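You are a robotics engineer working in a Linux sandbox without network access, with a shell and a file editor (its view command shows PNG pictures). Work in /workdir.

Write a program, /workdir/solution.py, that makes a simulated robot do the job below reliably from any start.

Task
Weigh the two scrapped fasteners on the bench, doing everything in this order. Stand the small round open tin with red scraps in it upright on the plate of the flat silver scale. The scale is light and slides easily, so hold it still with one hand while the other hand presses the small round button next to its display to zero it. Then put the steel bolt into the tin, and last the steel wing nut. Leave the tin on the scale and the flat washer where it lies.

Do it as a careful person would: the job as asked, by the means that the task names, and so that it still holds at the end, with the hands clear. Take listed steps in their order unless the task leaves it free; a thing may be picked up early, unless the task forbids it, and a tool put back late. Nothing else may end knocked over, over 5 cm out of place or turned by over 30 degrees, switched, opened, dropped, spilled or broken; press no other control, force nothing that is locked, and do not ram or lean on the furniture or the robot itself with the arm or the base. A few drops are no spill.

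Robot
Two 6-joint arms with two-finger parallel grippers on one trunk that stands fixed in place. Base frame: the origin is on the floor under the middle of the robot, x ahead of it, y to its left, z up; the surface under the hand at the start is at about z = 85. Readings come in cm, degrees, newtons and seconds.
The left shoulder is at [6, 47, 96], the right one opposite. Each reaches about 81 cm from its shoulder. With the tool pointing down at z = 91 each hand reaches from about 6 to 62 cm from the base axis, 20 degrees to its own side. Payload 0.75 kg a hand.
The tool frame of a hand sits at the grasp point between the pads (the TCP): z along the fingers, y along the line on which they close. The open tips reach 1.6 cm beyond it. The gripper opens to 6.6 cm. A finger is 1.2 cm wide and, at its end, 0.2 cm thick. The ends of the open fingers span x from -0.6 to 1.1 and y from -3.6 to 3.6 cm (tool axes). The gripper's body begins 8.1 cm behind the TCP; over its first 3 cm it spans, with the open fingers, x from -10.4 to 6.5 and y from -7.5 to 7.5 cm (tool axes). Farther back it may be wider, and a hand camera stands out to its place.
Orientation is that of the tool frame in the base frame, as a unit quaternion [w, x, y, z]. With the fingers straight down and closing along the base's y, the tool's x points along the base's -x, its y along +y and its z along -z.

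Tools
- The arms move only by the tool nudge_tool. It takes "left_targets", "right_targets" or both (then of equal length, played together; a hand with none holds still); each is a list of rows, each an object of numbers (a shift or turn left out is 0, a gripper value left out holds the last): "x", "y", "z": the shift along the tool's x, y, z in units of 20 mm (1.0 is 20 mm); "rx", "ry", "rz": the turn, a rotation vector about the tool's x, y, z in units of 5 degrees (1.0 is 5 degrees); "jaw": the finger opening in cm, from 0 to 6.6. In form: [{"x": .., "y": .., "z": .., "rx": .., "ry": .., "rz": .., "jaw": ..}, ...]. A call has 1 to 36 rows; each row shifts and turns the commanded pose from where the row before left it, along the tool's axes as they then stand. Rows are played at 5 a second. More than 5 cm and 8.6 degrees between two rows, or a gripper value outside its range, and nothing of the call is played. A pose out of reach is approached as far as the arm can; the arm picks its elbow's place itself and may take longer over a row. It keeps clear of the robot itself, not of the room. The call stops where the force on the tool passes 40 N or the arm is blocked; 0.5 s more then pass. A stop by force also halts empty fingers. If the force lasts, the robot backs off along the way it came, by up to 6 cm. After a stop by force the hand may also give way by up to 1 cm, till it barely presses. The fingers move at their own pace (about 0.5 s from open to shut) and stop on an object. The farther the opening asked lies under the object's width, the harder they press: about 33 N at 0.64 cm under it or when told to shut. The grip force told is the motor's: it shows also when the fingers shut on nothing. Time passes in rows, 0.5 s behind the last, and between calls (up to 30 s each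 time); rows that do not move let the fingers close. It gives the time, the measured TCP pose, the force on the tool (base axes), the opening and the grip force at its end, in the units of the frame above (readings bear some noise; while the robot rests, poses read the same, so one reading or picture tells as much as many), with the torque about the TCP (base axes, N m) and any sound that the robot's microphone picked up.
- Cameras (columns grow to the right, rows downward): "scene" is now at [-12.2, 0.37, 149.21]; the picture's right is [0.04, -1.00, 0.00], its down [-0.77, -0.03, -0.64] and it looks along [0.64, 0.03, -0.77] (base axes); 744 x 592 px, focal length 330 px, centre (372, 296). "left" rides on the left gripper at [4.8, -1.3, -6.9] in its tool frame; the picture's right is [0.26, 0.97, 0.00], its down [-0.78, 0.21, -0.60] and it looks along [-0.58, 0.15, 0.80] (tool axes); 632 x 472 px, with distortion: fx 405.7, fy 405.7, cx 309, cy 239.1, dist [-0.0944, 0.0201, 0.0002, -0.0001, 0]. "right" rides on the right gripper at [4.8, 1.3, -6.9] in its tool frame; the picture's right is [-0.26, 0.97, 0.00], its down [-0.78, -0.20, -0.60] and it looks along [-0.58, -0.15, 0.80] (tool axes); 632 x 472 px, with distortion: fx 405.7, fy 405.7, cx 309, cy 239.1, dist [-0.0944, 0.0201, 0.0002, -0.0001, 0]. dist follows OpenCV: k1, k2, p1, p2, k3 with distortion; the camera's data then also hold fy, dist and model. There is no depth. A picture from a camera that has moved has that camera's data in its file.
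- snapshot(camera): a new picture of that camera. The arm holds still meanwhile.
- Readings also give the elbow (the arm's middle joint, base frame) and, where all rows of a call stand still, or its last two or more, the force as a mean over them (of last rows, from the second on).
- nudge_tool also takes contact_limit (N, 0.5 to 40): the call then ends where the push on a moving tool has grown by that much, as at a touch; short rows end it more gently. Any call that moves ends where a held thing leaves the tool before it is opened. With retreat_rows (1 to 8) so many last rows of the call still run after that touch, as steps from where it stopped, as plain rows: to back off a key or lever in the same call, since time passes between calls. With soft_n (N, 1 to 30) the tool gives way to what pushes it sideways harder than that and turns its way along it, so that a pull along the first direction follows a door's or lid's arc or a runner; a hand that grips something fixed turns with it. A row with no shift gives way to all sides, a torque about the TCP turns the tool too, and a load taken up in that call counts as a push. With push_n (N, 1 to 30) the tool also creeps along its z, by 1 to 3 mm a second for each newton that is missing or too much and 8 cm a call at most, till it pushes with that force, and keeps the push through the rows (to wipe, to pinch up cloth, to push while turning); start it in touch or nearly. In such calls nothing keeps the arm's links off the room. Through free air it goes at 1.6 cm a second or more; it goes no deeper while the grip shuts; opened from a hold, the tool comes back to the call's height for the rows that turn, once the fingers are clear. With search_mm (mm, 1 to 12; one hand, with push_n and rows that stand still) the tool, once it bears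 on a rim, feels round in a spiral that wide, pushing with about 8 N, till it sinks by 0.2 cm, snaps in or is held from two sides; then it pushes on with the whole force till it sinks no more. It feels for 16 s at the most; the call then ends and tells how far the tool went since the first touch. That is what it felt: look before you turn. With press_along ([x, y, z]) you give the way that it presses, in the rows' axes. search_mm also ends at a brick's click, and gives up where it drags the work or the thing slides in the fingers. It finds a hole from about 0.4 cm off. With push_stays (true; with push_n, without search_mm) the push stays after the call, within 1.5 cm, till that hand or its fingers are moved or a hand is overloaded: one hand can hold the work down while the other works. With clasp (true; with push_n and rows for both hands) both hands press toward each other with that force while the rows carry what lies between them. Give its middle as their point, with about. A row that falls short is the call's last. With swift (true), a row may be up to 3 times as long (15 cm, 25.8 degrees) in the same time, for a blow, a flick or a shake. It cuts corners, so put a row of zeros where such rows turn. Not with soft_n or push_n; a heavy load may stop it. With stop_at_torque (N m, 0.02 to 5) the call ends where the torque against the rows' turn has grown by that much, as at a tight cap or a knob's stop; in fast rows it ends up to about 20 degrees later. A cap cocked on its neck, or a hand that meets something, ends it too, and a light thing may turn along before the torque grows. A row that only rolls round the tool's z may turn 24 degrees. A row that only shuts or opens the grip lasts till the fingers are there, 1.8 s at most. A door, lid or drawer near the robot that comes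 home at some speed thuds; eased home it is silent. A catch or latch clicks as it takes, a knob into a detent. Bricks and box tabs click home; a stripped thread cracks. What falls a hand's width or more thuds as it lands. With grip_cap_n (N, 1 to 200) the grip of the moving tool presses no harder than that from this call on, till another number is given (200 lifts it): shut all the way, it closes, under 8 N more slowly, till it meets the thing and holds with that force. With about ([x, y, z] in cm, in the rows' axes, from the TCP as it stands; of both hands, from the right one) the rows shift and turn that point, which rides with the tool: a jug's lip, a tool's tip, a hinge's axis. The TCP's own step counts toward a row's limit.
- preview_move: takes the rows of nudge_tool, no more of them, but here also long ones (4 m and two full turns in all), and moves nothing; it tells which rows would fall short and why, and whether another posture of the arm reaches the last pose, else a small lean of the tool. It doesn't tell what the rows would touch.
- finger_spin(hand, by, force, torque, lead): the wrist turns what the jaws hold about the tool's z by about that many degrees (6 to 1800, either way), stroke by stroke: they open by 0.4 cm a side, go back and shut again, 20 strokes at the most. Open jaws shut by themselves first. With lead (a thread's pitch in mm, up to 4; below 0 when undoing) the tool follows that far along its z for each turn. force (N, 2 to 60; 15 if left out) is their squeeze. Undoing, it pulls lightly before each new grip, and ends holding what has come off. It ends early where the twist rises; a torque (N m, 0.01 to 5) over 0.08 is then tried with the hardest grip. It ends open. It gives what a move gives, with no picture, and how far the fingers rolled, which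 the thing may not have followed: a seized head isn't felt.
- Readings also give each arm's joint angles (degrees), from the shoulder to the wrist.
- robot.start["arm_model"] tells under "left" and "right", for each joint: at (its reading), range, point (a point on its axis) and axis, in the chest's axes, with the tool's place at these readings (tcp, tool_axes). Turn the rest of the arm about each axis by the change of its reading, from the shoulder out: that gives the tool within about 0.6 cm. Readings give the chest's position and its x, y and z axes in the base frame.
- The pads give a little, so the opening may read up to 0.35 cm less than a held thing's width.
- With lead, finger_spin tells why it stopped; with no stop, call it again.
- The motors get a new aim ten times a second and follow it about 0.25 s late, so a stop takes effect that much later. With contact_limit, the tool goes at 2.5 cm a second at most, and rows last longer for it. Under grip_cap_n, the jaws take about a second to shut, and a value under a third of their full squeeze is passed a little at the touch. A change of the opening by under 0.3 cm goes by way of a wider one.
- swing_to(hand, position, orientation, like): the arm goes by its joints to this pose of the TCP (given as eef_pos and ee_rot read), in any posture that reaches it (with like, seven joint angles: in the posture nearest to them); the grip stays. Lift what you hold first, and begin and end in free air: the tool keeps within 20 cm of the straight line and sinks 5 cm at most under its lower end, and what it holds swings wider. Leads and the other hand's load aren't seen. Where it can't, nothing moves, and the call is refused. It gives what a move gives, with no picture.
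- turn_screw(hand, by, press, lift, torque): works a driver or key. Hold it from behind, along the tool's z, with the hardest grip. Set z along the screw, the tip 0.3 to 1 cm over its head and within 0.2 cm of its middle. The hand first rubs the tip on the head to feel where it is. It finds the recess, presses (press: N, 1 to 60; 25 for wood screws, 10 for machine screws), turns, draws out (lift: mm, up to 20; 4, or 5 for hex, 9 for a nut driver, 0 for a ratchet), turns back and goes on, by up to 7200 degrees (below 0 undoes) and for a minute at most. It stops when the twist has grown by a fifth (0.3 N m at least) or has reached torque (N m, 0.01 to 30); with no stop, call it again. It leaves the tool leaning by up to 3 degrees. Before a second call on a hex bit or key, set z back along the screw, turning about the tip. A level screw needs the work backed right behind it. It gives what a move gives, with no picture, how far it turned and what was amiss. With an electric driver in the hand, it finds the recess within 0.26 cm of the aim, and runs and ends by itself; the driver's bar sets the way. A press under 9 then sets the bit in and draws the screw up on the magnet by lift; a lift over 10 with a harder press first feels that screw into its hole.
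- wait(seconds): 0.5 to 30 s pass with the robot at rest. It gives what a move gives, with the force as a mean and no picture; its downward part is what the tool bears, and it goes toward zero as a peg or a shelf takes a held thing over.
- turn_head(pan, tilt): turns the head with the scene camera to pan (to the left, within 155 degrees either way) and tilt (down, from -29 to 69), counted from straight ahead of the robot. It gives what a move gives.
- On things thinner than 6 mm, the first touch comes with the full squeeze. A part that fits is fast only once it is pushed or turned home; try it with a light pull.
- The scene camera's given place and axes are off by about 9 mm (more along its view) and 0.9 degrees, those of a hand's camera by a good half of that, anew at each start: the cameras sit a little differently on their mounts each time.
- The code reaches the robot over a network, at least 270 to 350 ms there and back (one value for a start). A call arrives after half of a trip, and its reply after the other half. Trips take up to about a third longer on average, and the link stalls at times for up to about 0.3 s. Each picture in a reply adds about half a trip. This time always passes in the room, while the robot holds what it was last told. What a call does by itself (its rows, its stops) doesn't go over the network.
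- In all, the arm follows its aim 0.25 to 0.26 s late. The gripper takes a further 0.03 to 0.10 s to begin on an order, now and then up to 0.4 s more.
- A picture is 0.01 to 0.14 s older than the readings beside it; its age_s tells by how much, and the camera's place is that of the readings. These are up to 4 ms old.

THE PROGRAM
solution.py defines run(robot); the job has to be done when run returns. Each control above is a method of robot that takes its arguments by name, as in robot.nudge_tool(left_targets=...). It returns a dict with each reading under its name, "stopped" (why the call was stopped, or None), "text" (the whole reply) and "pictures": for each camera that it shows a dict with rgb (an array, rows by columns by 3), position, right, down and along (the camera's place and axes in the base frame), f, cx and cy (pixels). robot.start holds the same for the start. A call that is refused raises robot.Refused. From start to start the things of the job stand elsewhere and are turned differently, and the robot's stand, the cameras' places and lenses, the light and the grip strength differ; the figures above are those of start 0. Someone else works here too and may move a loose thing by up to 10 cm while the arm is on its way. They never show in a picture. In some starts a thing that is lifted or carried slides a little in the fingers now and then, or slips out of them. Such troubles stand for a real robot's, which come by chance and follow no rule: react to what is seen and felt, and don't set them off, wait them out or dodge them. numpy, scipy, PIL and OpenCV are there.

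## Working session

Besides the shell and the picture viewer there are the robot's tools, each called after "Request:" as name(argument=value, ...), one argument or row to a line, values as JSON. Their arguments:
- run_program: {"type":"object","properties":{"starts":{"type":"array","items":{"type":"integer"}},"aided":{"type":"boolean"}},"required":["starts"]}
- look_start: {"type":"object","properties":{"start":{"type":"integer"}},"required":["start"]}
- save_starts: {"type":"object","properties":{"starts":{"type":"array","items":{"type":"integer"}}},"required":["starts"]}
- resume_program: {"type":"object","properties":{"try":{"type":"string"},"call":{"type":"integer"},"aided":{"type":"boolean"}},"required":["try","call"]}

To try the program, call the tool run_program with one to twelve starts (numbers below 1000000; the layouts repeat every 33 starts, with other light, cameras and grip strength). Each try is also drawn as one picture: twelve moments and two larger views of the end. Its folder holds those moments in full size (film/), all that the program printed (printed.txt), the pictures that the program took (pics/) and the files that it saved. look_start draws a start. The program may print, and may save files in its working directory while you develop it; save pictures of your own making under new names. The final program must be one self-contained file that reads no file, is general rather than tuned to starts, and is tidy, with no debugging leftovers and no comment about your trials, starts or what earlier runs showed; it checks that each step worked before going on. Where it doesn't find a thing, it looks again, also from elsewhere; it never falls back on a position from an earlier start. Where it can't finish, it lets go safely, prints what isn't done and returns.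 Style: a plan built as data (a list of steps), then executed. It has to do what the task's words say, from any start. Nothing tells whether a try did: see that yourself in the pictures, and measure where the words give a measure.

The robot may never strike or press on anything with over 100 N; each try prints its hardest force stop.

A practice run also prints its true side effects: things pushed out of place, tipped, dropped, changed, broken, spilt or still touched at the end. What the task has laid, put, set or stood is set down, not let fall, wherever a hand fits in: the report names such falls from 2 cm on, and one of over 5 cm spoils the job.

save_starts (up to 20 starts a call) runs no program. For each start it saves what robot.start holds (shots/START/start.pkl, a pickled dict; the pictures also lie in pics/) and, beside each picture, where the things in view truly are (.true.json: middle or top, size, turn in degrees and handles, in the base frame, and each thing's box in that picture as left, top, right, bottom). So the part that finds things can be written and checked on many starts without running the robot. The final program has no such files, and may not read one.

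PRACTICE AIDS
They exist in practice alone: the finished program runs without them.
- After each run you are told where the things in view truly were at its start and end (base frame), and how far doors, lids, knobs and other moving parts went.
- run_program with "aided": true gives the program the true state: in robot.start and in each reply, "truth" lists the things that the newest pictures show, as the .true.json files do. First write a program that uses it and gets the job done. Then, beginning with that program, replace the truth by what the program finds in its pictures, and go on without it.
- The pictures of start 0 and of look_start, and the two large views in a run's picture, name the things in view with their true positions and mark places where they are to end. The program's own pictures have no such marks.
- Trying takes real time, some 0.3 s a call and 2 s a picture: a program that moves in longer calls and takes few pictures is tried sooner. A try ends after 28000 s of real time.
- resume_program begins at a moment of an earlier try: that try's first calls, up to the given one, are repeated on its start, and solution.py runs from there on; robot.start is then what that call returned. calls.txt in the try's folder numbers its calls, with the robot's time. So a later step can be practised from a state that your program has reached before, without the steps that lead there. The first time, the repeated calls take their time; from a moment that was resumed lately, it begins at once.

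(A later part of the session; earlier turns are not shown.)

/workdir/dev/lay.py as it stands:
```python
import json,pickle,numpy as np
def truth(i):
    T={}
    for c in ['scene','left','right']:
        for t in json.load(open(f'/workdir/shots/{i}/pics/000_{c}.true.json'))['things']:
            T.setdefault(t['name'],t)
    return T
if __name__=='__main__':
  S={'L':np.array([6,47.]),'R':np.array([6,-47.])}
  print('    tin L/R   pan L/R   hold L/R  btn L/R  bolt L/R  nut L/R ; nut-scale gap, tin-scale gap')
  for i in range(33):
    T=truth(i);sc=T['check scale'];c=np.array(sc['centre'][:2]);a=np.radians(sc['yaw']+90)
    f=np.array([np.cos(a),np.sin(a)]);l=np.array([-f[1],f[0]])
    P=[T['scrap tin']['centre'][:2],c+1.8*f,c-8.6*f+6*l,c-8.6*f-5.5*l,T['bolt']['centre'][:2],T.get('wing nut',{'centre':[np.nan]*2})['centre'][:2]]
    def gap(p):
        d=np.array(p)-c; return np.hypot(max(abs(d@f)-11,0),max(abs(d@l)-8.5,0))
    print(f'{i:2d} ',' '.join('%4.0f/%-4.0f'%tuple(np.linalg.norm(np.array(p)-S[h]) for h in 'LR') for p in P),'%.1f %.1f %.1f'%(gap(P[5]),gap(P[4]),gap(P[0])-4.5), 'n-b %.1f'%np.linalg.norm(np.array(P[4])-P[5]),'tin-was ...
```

View /workdir/dev/a.png

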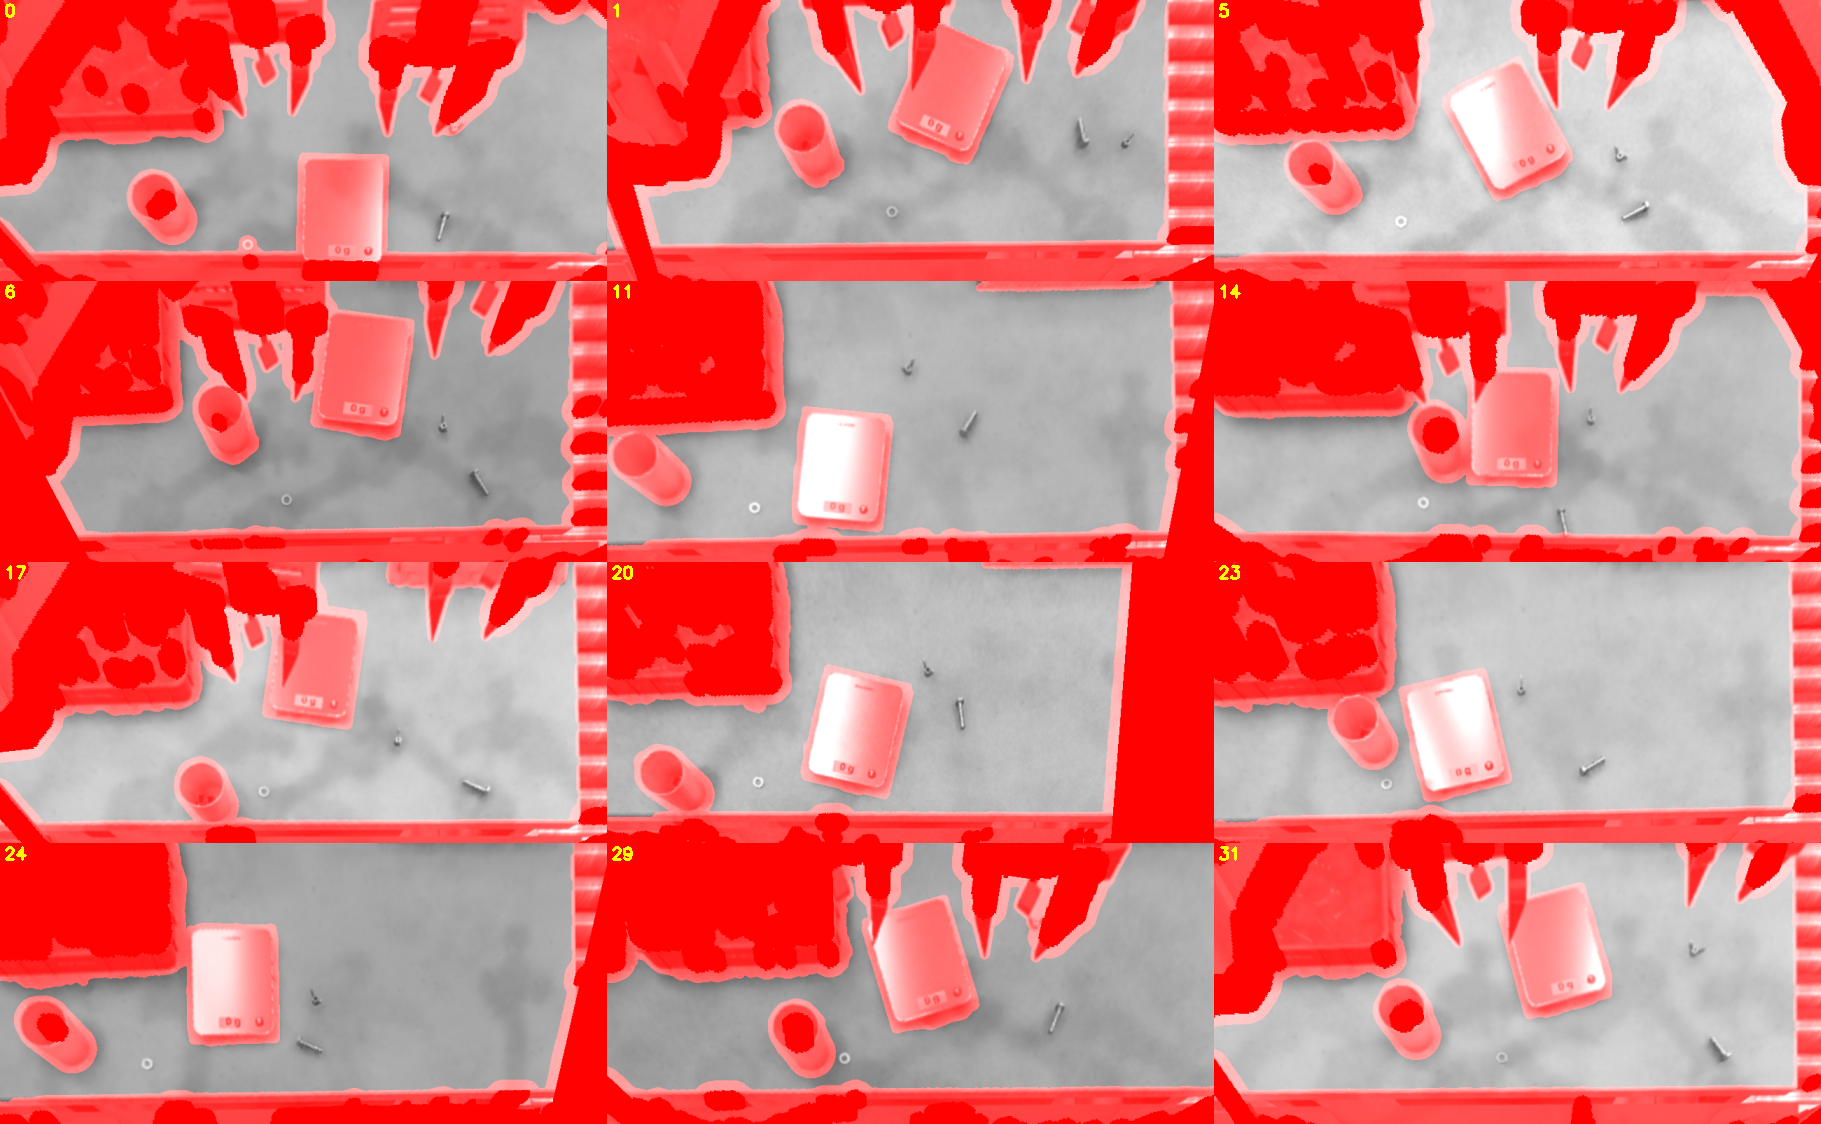

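```bash
cd /workdir; ls; ls src dev runs; cat src/a_head.py; cat src/b_vision.py
```

```text
dev
pics
runs
shots
solution.py
src
start0
summ.py
dev:
a.png
b.png
errs.pkl
explib.py
fing.py
geo.py
joff.py
lay.py
mont.py
scl.py
t_scene.py
t_scene2.py

runs:
003_start3
004_start8
005_start8

src:
a_head.py
b_vision.py
c_parts.py
"""Weigh a bolt and a wing nut in a tin on a bench scale, with two arms.

The scene camera finds the things roughly and the hand cameras place them
exactly. Each hand camera is calibrated on its own fingertips, and each arm on
the level top of the scale. Lengths are in cm and angles in degrees.
"""
import itertools
from collections import namedtuple

import cv2
import numpy as np
from scipy.ndimage import map_coordinates
from scipy.optimize import least_squares
from scipy.spatial.transform import Rotation

# The bench and the things. A place is (x, y, z, yaw); the scale's own x runs from its
# display to its far end, and its origin is the middle of its top.
BENCH = 85.0
PLATE = BENCH + 1.8
WORK_AREA = ((14.0, 74.0), (-62.0, 68.0))
SCALE_HALF = np.array([11.0, 8.5])
PAN = (1.8, 0.0, 0.0)
DISPLAY = (-8.6, 0.0, 0.0)
BUTTON = (-8.6, -5.5, 0.3)
HOLD_SPOT = (-8.4, 5.8, 0.0)
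TIN_RADIUS = 4.4
TIN_HEIGHT = 7.0

# The arms, and the hand in its tool frame.
UPPER_ARM, FOREARM, WRIST = 30.58, 30.0, 19.97
TIP = np.array([0.2, 0.0, 1.6])
WIDE_OPEN = 6.6
DOWN = np.diag([-1.0, 1.0, -1.0])
UP = np.array([0.0, 0.0, 1.0])


class StepFailed(Exception):
    """An attempt did not work out; the step may be tried again."""


def turn(vector):
    """The rotation matrix of a rotation vector."""
    return Rotation.from_rotvec(vector, degrees=True).as_matrix()


def rotation_vector(matrix):
    return Rotation.from_matrix(matrix).as_rotvec(degrees=True)


def heading(angle):
    """The level unit vector at this angle from the x axis."""
    return np.array([np.cos(np.radians(angle)), np.sin(np.radians(angle)), 0.0])


def bearing(vector):
    return np.degrees(np.arctan2(vector[1], vector[0]))


def wrap(angle, period=360.0):
    return (angle + period / 2) % period - period / 2


def apart(a, b):
    """The level distance between two points."""
    return float(np.hypot(a[0] - b[0], a[1] - b[1]))


def on_thing(place, local):
    """Points given in a thing's own frame, in the base frame."""
    return place[:3] + np.asarray(local) @ turn(place[3] * UP).T


def scale_gap(scale, points):
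    """The level distance of points from the scale's edge, negative on the scale."""
    local = ((np.asarray(points)[..., :3] - scale[:3]) @ turn(scale[3] * UP))[..., :2]
    beyond = np.abs(local) - SCALE_HALF
    return np.linalg.norm(np.maximum(beyond, 0), axis=-1) + np.minimum(beyond.max(-1), 0)


# ---------------------------------------------------------------- pictures

def camera_axes(picture):
    axes = np.array([picture["right"], picture["down"], picture["along"]], float).T
    return Rotation.from_matrix(axes).as_matrix()


def blur(image, sigma):
    return cv2.GaussianBlur(image.astype(np.float32), (0, 0), sigma)


def disc(radius):
    size = 2 * max(1, int(round(radius))) + 1
    return cv2.getStructuringElement(cv2.MORPH_ELLIPSE, (size, size))


def morph(mask, operation, radius):
    return cv2.morphologyEx(mask.astype(np.uint8), operation, disc(radius)) > 0


def read_off(image, pixels, outside=np.nan):
    return map_coordinates(image, [pixels[..., 1], pixels[..., 0]], order=1, cval=outside)


def level_grid(middle, half, step):
    """Points on a level plane, indexed by x and then y."""
    xs, ys = (m + step * np.arange(-int(h / step), int(h / step) + 1) for m, h in zip(middle, half))
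    return np.stack(np.meshgrid(xs, ys, [middle[2]], indexing="ij"), -1)[:, :, 0]


class View:
    """A picture with its camera's pose.

    Its channels are log brightness and two log colour ratios, which shadows hardly
    change: tint is high on steel and low on the greenish bench and display, and red
    is high inside the tin.
    """

    def __init__(self, picture):
        self.axes, self.eye = camera_axes(picture), np.array(picture["position"], float)
        self.focal = np.array([picture["f"], picture.get("fy", picture["f"])])
        self.centre = np.array([picture["cx"], picture["cy"]])
        self.k1, self.k2 = picture.get("dist", (0.0, 0.0))[:2]
        self.grey = picture["rgb"].astype(np.float32).mean(2)
        red, green, blue = np.moveaxis(np.log(blur(picture["rgb"], 1.0) + 10), 2, 0)
        self.channels = {"light": np.log(blur(self.grey, 0.6) + 10),
                         "tint": (red + blue) / 2 - green, "red": red - green}
        self.hidden = np.zeros(self.grey.shape, np.float32)

    def project(self, points, axes=None, eye=None):
        local = (points - (self.eye if eye is None else eye)) @ (self.axes if axes is None else axes)
        flat = local[..., :2] / np.maximum(local[..., 2:], 0.5)
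        r2 = (flat ** 2).sum(-1, keepdims=True)
        return flat * (1 + self.k1 * r2 + self.k2 * r2 ** 2) * self.focal + self.centre

    def sample(self, channel, points):
        """A channel's values at points in the room; NaN where they can't be seen."""
        pixels = self.project(points)
        values = read_off(self.channels[channel], pixels)
        return np.where(read_off(self.hidden, pixels, 1.0) > 0, np.nan, values)

    def pixel_size(self, point):
        return np.linalg.norm(point[:3] - self.eye) / self.focal[0]


# A stretch of a thing's outline: the channel falls by about `contrast` going outward.
Edge = namedtuple("Edge", "points normals channel contrast")
Sighting = namedtuple("Sighting", "place tilt spread support")


def round_edge(middle, radius, count, channel, contrast):
    normals = np.array([heading(a) for a in np.arange(count) * 360 / count])
    return Edge(middle + radius * normals, normals, channel, contrast)


def box_edge(middle, half, corner, spacing, channel, contrast):
    points, normals = [], []
    for axis, sign in itertools.product((0, 1), (-1, 1)):
        normal, along, run = sign * np.eye(3)[axis], np.eye(3)[1 - axis], half[1 - axis] - corner
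        for offset in np.linspace(-run, run, int(2 * run / spacing) + 2):
            points.append(middle + half[axis] * normal + offset * along)
            normals.append(normal)
    return Edge(np.array(points), np.array(normals), channel, contrast)


SCALE_OUTLINE = [box_edge(-0.12 * UP, SCALE_HALF, 2.1, 0.9, "tint", 0.025),
                 box_edge(DISPLAY, (1.21, 3.0), 0.3, 0.45, "tint", -0.04),
                 round_edge(BUTTON - 0.1 * UP, 0.9, 14, "light", -0.35)]
TIN_OUTLINE = [round_edge(np.zeros(3), TIN_RADIUS, 60, "red", 0.05)]


def search(view, outline, middle, half, yaws):
    """The level place within `half` of `middle` where most of the outline shows."""
    step, across = 0.35, 0.65
    pad = int((max(np.linalg.norm(e.points, axis=1).max() for e in outline) + across) / step) + 2
    grid = level_grid(middle, np.add(half, pad * step), step)
    rows, columns = np.array(grid.shape[:2]) - 2 * pad
    maps = [(view.sample(e.channel, grid) / e.contrast).astype(np.float32) for e in outline]
    best = (-np.inf, None)
    for yaw in yaws:
        votes = np.zeros((rows, columns), np.float32)
        for edge, image in zip(outline, maps):
            inner, outer = (np.rint((edge.points + d * edge.normals) @ turn(yaw * UP).T / step).astype(int) + pad
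                            for d in (-across, across))
            for (i, j, _), (k, m, _) in zip(inner, outer):
                fall = image[i:i + rows, j:j + columns] - image[k:k + rows, m:m + columns]
                votes += np.clip(cv2.patchNaNs(fall, 0), -1, 1)
        i, j = np.unravel_index(blur(votes, 1.0).argmax(), votes.shape)
        if votes[i, j] > best[0]:
            best = (votes[i, j], np.r_[grid[i + pad, j + pad], yaw])
    return best[1]


def trace(view, edge, axes, origin, reach):
    """Near an edge's expected place, the sight lines to where it shows (NaN where it doesn't)."""
    step = view.pixel_size(origin) / 2
    offsets = step * np.arange(-int(reach / step) - 4, int(reach / step) + 5)
    sideways = np.cross(UP, edge.normals)
    line = edge.points[:, None] + offsets[:, None] * edge.normals[:, None]
    profile = np.mean([view.sample(edge.channel, origin + (line + d * sideways[:, None]) @ axes.T)
                       for d in (-0.15, 0.0, 0.15)], 0) / edge.contrast
    fall = np.nan_to_num(profile[:, :-8] - profile[:, 8:], nan=-1)
    rays = origin + line[np.arange(len(line)), fall.argmax(1) + 4] @ axes.T - view.eye
    rays[fall.max(1) < 0.35] = np.nan
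    return rays


def fit(view, outline, guess, height_doubt, tilt_doubt):
    """Lay an outline exactly on the picture, starting from a level place."""
    points, normals = (np.concatenate([getattr(e, name) for e in outline]) for name in ("points", "normals"))
    pixel = view.pixel_size(guess)

    def axes_of(state):
        return turn([state[4], state[5], 0]) @ turn(state[3] * UP)

    def misses(state, rays, seen):
        eye, rays = (view.eye - state[:3]) @ axes_of(state), rays[seen] @ axes_of(state)
        hits = eye + rays * ((points[seen, 2] - eye[2]) / rays[:, 2])[:, None]
        return ((hits - points[seen]) * normals[seen]).sum(1) / pixel

    state = start = np.r_[guess, 0.0, 0.0]
    doubt = np.array([3.0, 3.0, height_doubt, 20.0, tilt_doubt, tilt_doubt])
    for reach in (1.2, 0.8, 0.5, 0.3):
        reach = max(reach, 3 * pixel)
        rays = np.concatenate([trace(view, e, axes_of(state), state[:3], reach) for e in outline])
        seen = np.isfinite(rays[:, 0])
        for _ in range(3):
            weights = 1 / np.sqrt(1 + (misses(state, rays, seen) * pixel / (reach / 3)) ** 2) / 2
            result = least_squares(lambda s: np.r_[misses(s, rays, seen) * weights, (s - start) / doubt], state)
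            state = result.x
    support = (np.abs(misses(state, rays, seen)) < max(1.5, 0.12 / pixel)).sum() / len(points)
    return Sighting(state[:4], state[4:], np.linalg.inv(result.jac.T @ result.jac), support)
```

```bash
cd /workdir; cat src/c_parts.py; cat dev/geo.py; cat dev/mont.py; cat dev/t_scene2.py
```

```text
Blob = namedtuple("Blob", "place length width shade")


def tin_cover(view, tin, points):
    """Whether the tin stands on these points or hides them from the camera."""
    covered = np.zeros(points.shape[:-1], bool)
    for z in np.linspace(tin[2] - TIN_HEIGHT, tin[2], 6):
        crossing = view.eye + (points - view.eye) * ((z - view.eye[2]) / (points[..., 2:] - view.eye[2]))
        covered |= np.linalg.norm((crossing - tin[:3])[..., :2], axis=-1) < TIN_RADIUS + 1.0
    return covered


def measure(mask, grid, shade):
    """Middle, direction, extent and relative brightness of a patch of a level grid."""
    points = grid[mask]
    mean = points.mean(0)
    axes = np.linalg.eigh(np.cov((points - mean)[:, :2].T))[1]
    local = (points - mean)[:, :2] @ axes
    low, high = np.percentile(local, [0.5, 99.5], axis=0)
    middle = mean[:2] + axes @ (low + high) / 2
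    return Blob(np.r_[middle, mean[2], bearing(axes[:, 1])], *(high - low)[::-1], shade[mask].mean())


def bare_bench(view, grid, step):
    """Where on a level grid the bench shows, small things on it included."""
    light, tint = (np.nan_to_num(view.sample(name, grid), nan=1.0) for name in ("light", "tint"))
    tint = blur(tint, 0.6 / step)
    bright = light > np.percentile(light, 85) - 0.55
    bench_tint = np.percentile(tint[bright], 30)
    bench = morph(bright & (np.abs(tint - bench_tint) < 0.016), cv2.MORPH_OPEN, 1.0 / step)
    _, labels, stats, _ = cv2.connectedComponentsWithStats((~bench).astype(np.uint8))
    small = stats[:, [cv2.CC_STAT_WIDTH, cv2.CC_STAT_HEIGHT]].max(1) * step < 8.5
    return bench | small[labels]


def spot_parts(view, grid, step, allowed):
    """Small things seen from afar, by their sharp contrast to a smooth ground."""
    light = np.nan_to_num(view.sample("light", grid))
    ground = cv2.medianBlur(np.clip(light * 45, 0, 255).astype(np.uint8), 2 * int(2.4 / step) + 1) / 45
    detail = np.sqrt(blur((light - blur(light, 0.4 / step)) ** 2, 0.25 / step))
    mask = morph((detail > 0.03) & allowed, cv2.MORPH_CLOSE, 0.4 / step)
    count, labels = cv2.connectedComponents(mask.astype(np.uint8))
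    blobs = []
    for patch in (labels == label for label in range(1, count)):
        peak = detail[patch].max()
        core = patch & (detail > 0.35 * peak)
        if peak > 0.05 and core.sum() * step ** 2 > 1.0:
            blobs.append(measure(core, grid, light - ground))
            if DEBUG: DEBUG.append((peak,core.sum()*step**2))
    return blobs


DEBUG=[0]
import numpy as np,cv2,pickle
from scipy.spatial.transform import Rotation as Rot
def q2R(q): return Rot.from_quat([q[1],q[2],q[3],q[0]]).as_matrix()
def K(p): return np.array([[p['f'],0,p['cx']],[0,p.get('fy',p['f']),p['cy']],[0,0,1.]])
def D(p): return np.array(p.get('dist',np.zeros(5)),float)
def camR(p):
    M=np.array([p['right'],p['down'],p['along']],float).T
    u,s,v=np.linalg.svd(M);return u@v
def proj(p,X,R=None,c=None):
    R=camR(p) if R is None else R; c=np.array(p['position']) if c is None else c
    Y=(np.atleast_2d(X)-c)@R
    return cv2.projectPoints(Y.reshape(-1,1,3).astype(float),np.zeros(3),np.zeros(3),K(p),D(p))[0].reshape(-1,2)
def rays(p,uv):
    n=cv2.undistortPointsIter(np.array(uv,float).reshape(-1,1,2),K(p),D(p),None,None,(3,30,1e-9)).reshape(-1,2)
    return np.c_[n,np.ones(len(n))]
def snaps(run):
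    L=pickle.load(open(f'/workdir/runs/{run}/log.pkl','rb'));out=[];last=None
    for tag,r in L:
        if 'left_eef_pos' in r:last=r
        for c,p in (r.get('pictures') or {}).items(): out.append((tag,c,p,last,r.get('truth')))
    return out
def ortho(p,z,x0,x1,y0,y1,res,R=None,c=None,img=None):
    xs=np.arange(x1,x0,-res);ys=np.arange(y1,y0,-res)
    X,Y=np.meshgrid(xs,ys,indexing='ij')
    U=proj(p,np.c_[X.ravel(),Y.ravel(),np.full(X.size,z)],R,c).reshape(*X.shape,2).astype(np.float32)
    return cv2.remap(p['rgb'] if img is None else img,U[...,0],U[...,1],cv2.INTER_CUBIC)
def chroma(rgb,s=1.0):
    f=cv2.GaussianBlur(rgb.astype(np.float32),(0,0),s)+10
    return np.log(f[...,0]*.5+f[...,2]*.5)-np.log(f[...,1])
def show(a,lo,hi): return cv2.cvtColor(np.clip((a-lo)/(hi-lo)*255,0,255).astype(np.uint8),cv2.COLOR_GRAY2BGR)
def fk(am,q):
    R=np.eye(3);t=np.zeros(3);ax=[];pt=[]
    for i in (0,1,3,4,5,6):
        a=R@np.array(am['axis'][i]);a/=np.linalg.norm(a);p=R@np.array(am['point'][i])+t
        ax.append(a);pt.append(p+[0,0,96])
        Q=Rot.from_rotvec(a*(q[i]-am['at'][i]),degrees=True).as_matrix();R=Q@R;t=Q@(t-p)+p
    return np.array(ax),np.array(pt),R@np.array(am['tcp'])+t+[0,0,96]
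def jac(am,q):
    ax,pt,tcp=fk(am,q)
    return np.r_[np.cross(ax,tcp-pt).T*np.pi/180,ax.T]
import sys,cv2,numpy as np
def mont(files,out,cols,scale=1.0,labels=None):
    ims=[cv2.imread(f) if isinstance(f,str) else f for f in files]
    ims=[cv2.resize(i,None,fx=scale,fy=scale,interpolation=cv2.INTER_AREA if scale<1 else cv2.INTER_CUBIC) for i in ims]
    h=max(i.shape[0] for i in ims);w=max(i.shape[1] for i in ims)
    rows=(len(ims)+cols-1)//cols
    M=np.zeros((rows*h,cols*w,3),np.uint8)
    for k,i in enumerate(ims):
        r,c=divmod(k,cols);M[r*h:r*h+i.shape[0],c*w:c*w+i.shape[1]]=i
        if labels: cv2.putText(M,str(labels[k]),(c*w+4,r*h+16),0,0.55,(0,255,255),2)
    cv2.imwrite(out,M)
if __name__=='__main__':
    mont(sys.argv[4:],sys.argv[1],int(sys.argv[2]),float(sys.argv[3]),[f.split('/')[-1][:-4] for f in sys.argv[4:]])
import sys,time;sys.path.insert(0,'/workdir/dev')
exec(''.join(open(f'/workdir/src/{f}.py').read() for f in('a_head','b_vision','c_parts')))
import pickle
from lay import truth
from mont import mont
np.set_printoptions(linewidth=200,precision=1,suppress=True)
ims=[]
for i in range(33):
    s=pickle.load(open(f'shots/{i}/start.pkl','rb'));T=truth(i);v=View(s['pictures']['scene']);t0=time.time()
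    lvl=np.percentile(v.grey,80)
    v.hidden=morph(morph(v.grey<.36*lvl,cv2.MORPH_OPEN,5),cv2.MORPH_DILATE,2).astype(np.float32)
    sc=fit(v,SCALE_OUTLINE,search(v,SCALE_OUTLINE,[44,3,PLATE],(24,50),range(-90,91,6)),.1,.5).place
    tin=fit(v,TIN_OUTLINE,search(v,TIN_OUTLINE,[40,3,92],(26,62),[0]),.1,.5).place
    step=.15;grid=level_grid([44,3,85.6],(30,65),step)
    bench=bare_bench(v,grid,step)
    top=v.eye+(grid-v.eye)*(PLATE-v.eye[2])/(85.6-v.eye[2])
    allowed=morph(bench,cv2.MORPH_ERODE,.9/step)&(scale_gap(sc,grid)>1.3)&(scale_gap(sc,top)>1.)&~tin_cover(v,tin,grid)
    DEBUG[:]=[0];B=spot_parts(v,grid,step,allowed);out=[]
    for b,d in zip(B,DEBUG[1:]):
        nm=[n for n in('bolt','wing nut','washer') if n in T and apart(T[n]['centre'],b.place)<4]
        out.append('%s L%.1f W%.1f s%.2f p%.2f'%((nm[0][:4] if nm else '??%d,%d'%tuple(b.place[:2])),b.length,b.width,b.shade,d[0]))
    print(i,' | '.join(sorted(out)))
    im=np.clip(np.exp(np.nan_to_num(v.sample('light',grid))),0,255).astype(np.uint8);im=np.dstack([im,im,np.where(allowed,im,255).astype(np.uint8)])[::-1,::-1];ims.append(im)
I=[0,1,5,6,11,14,17,20,23,24,29,31]
mont([ims[i] for i in I],'dev/a.png',3,.7,I)
```

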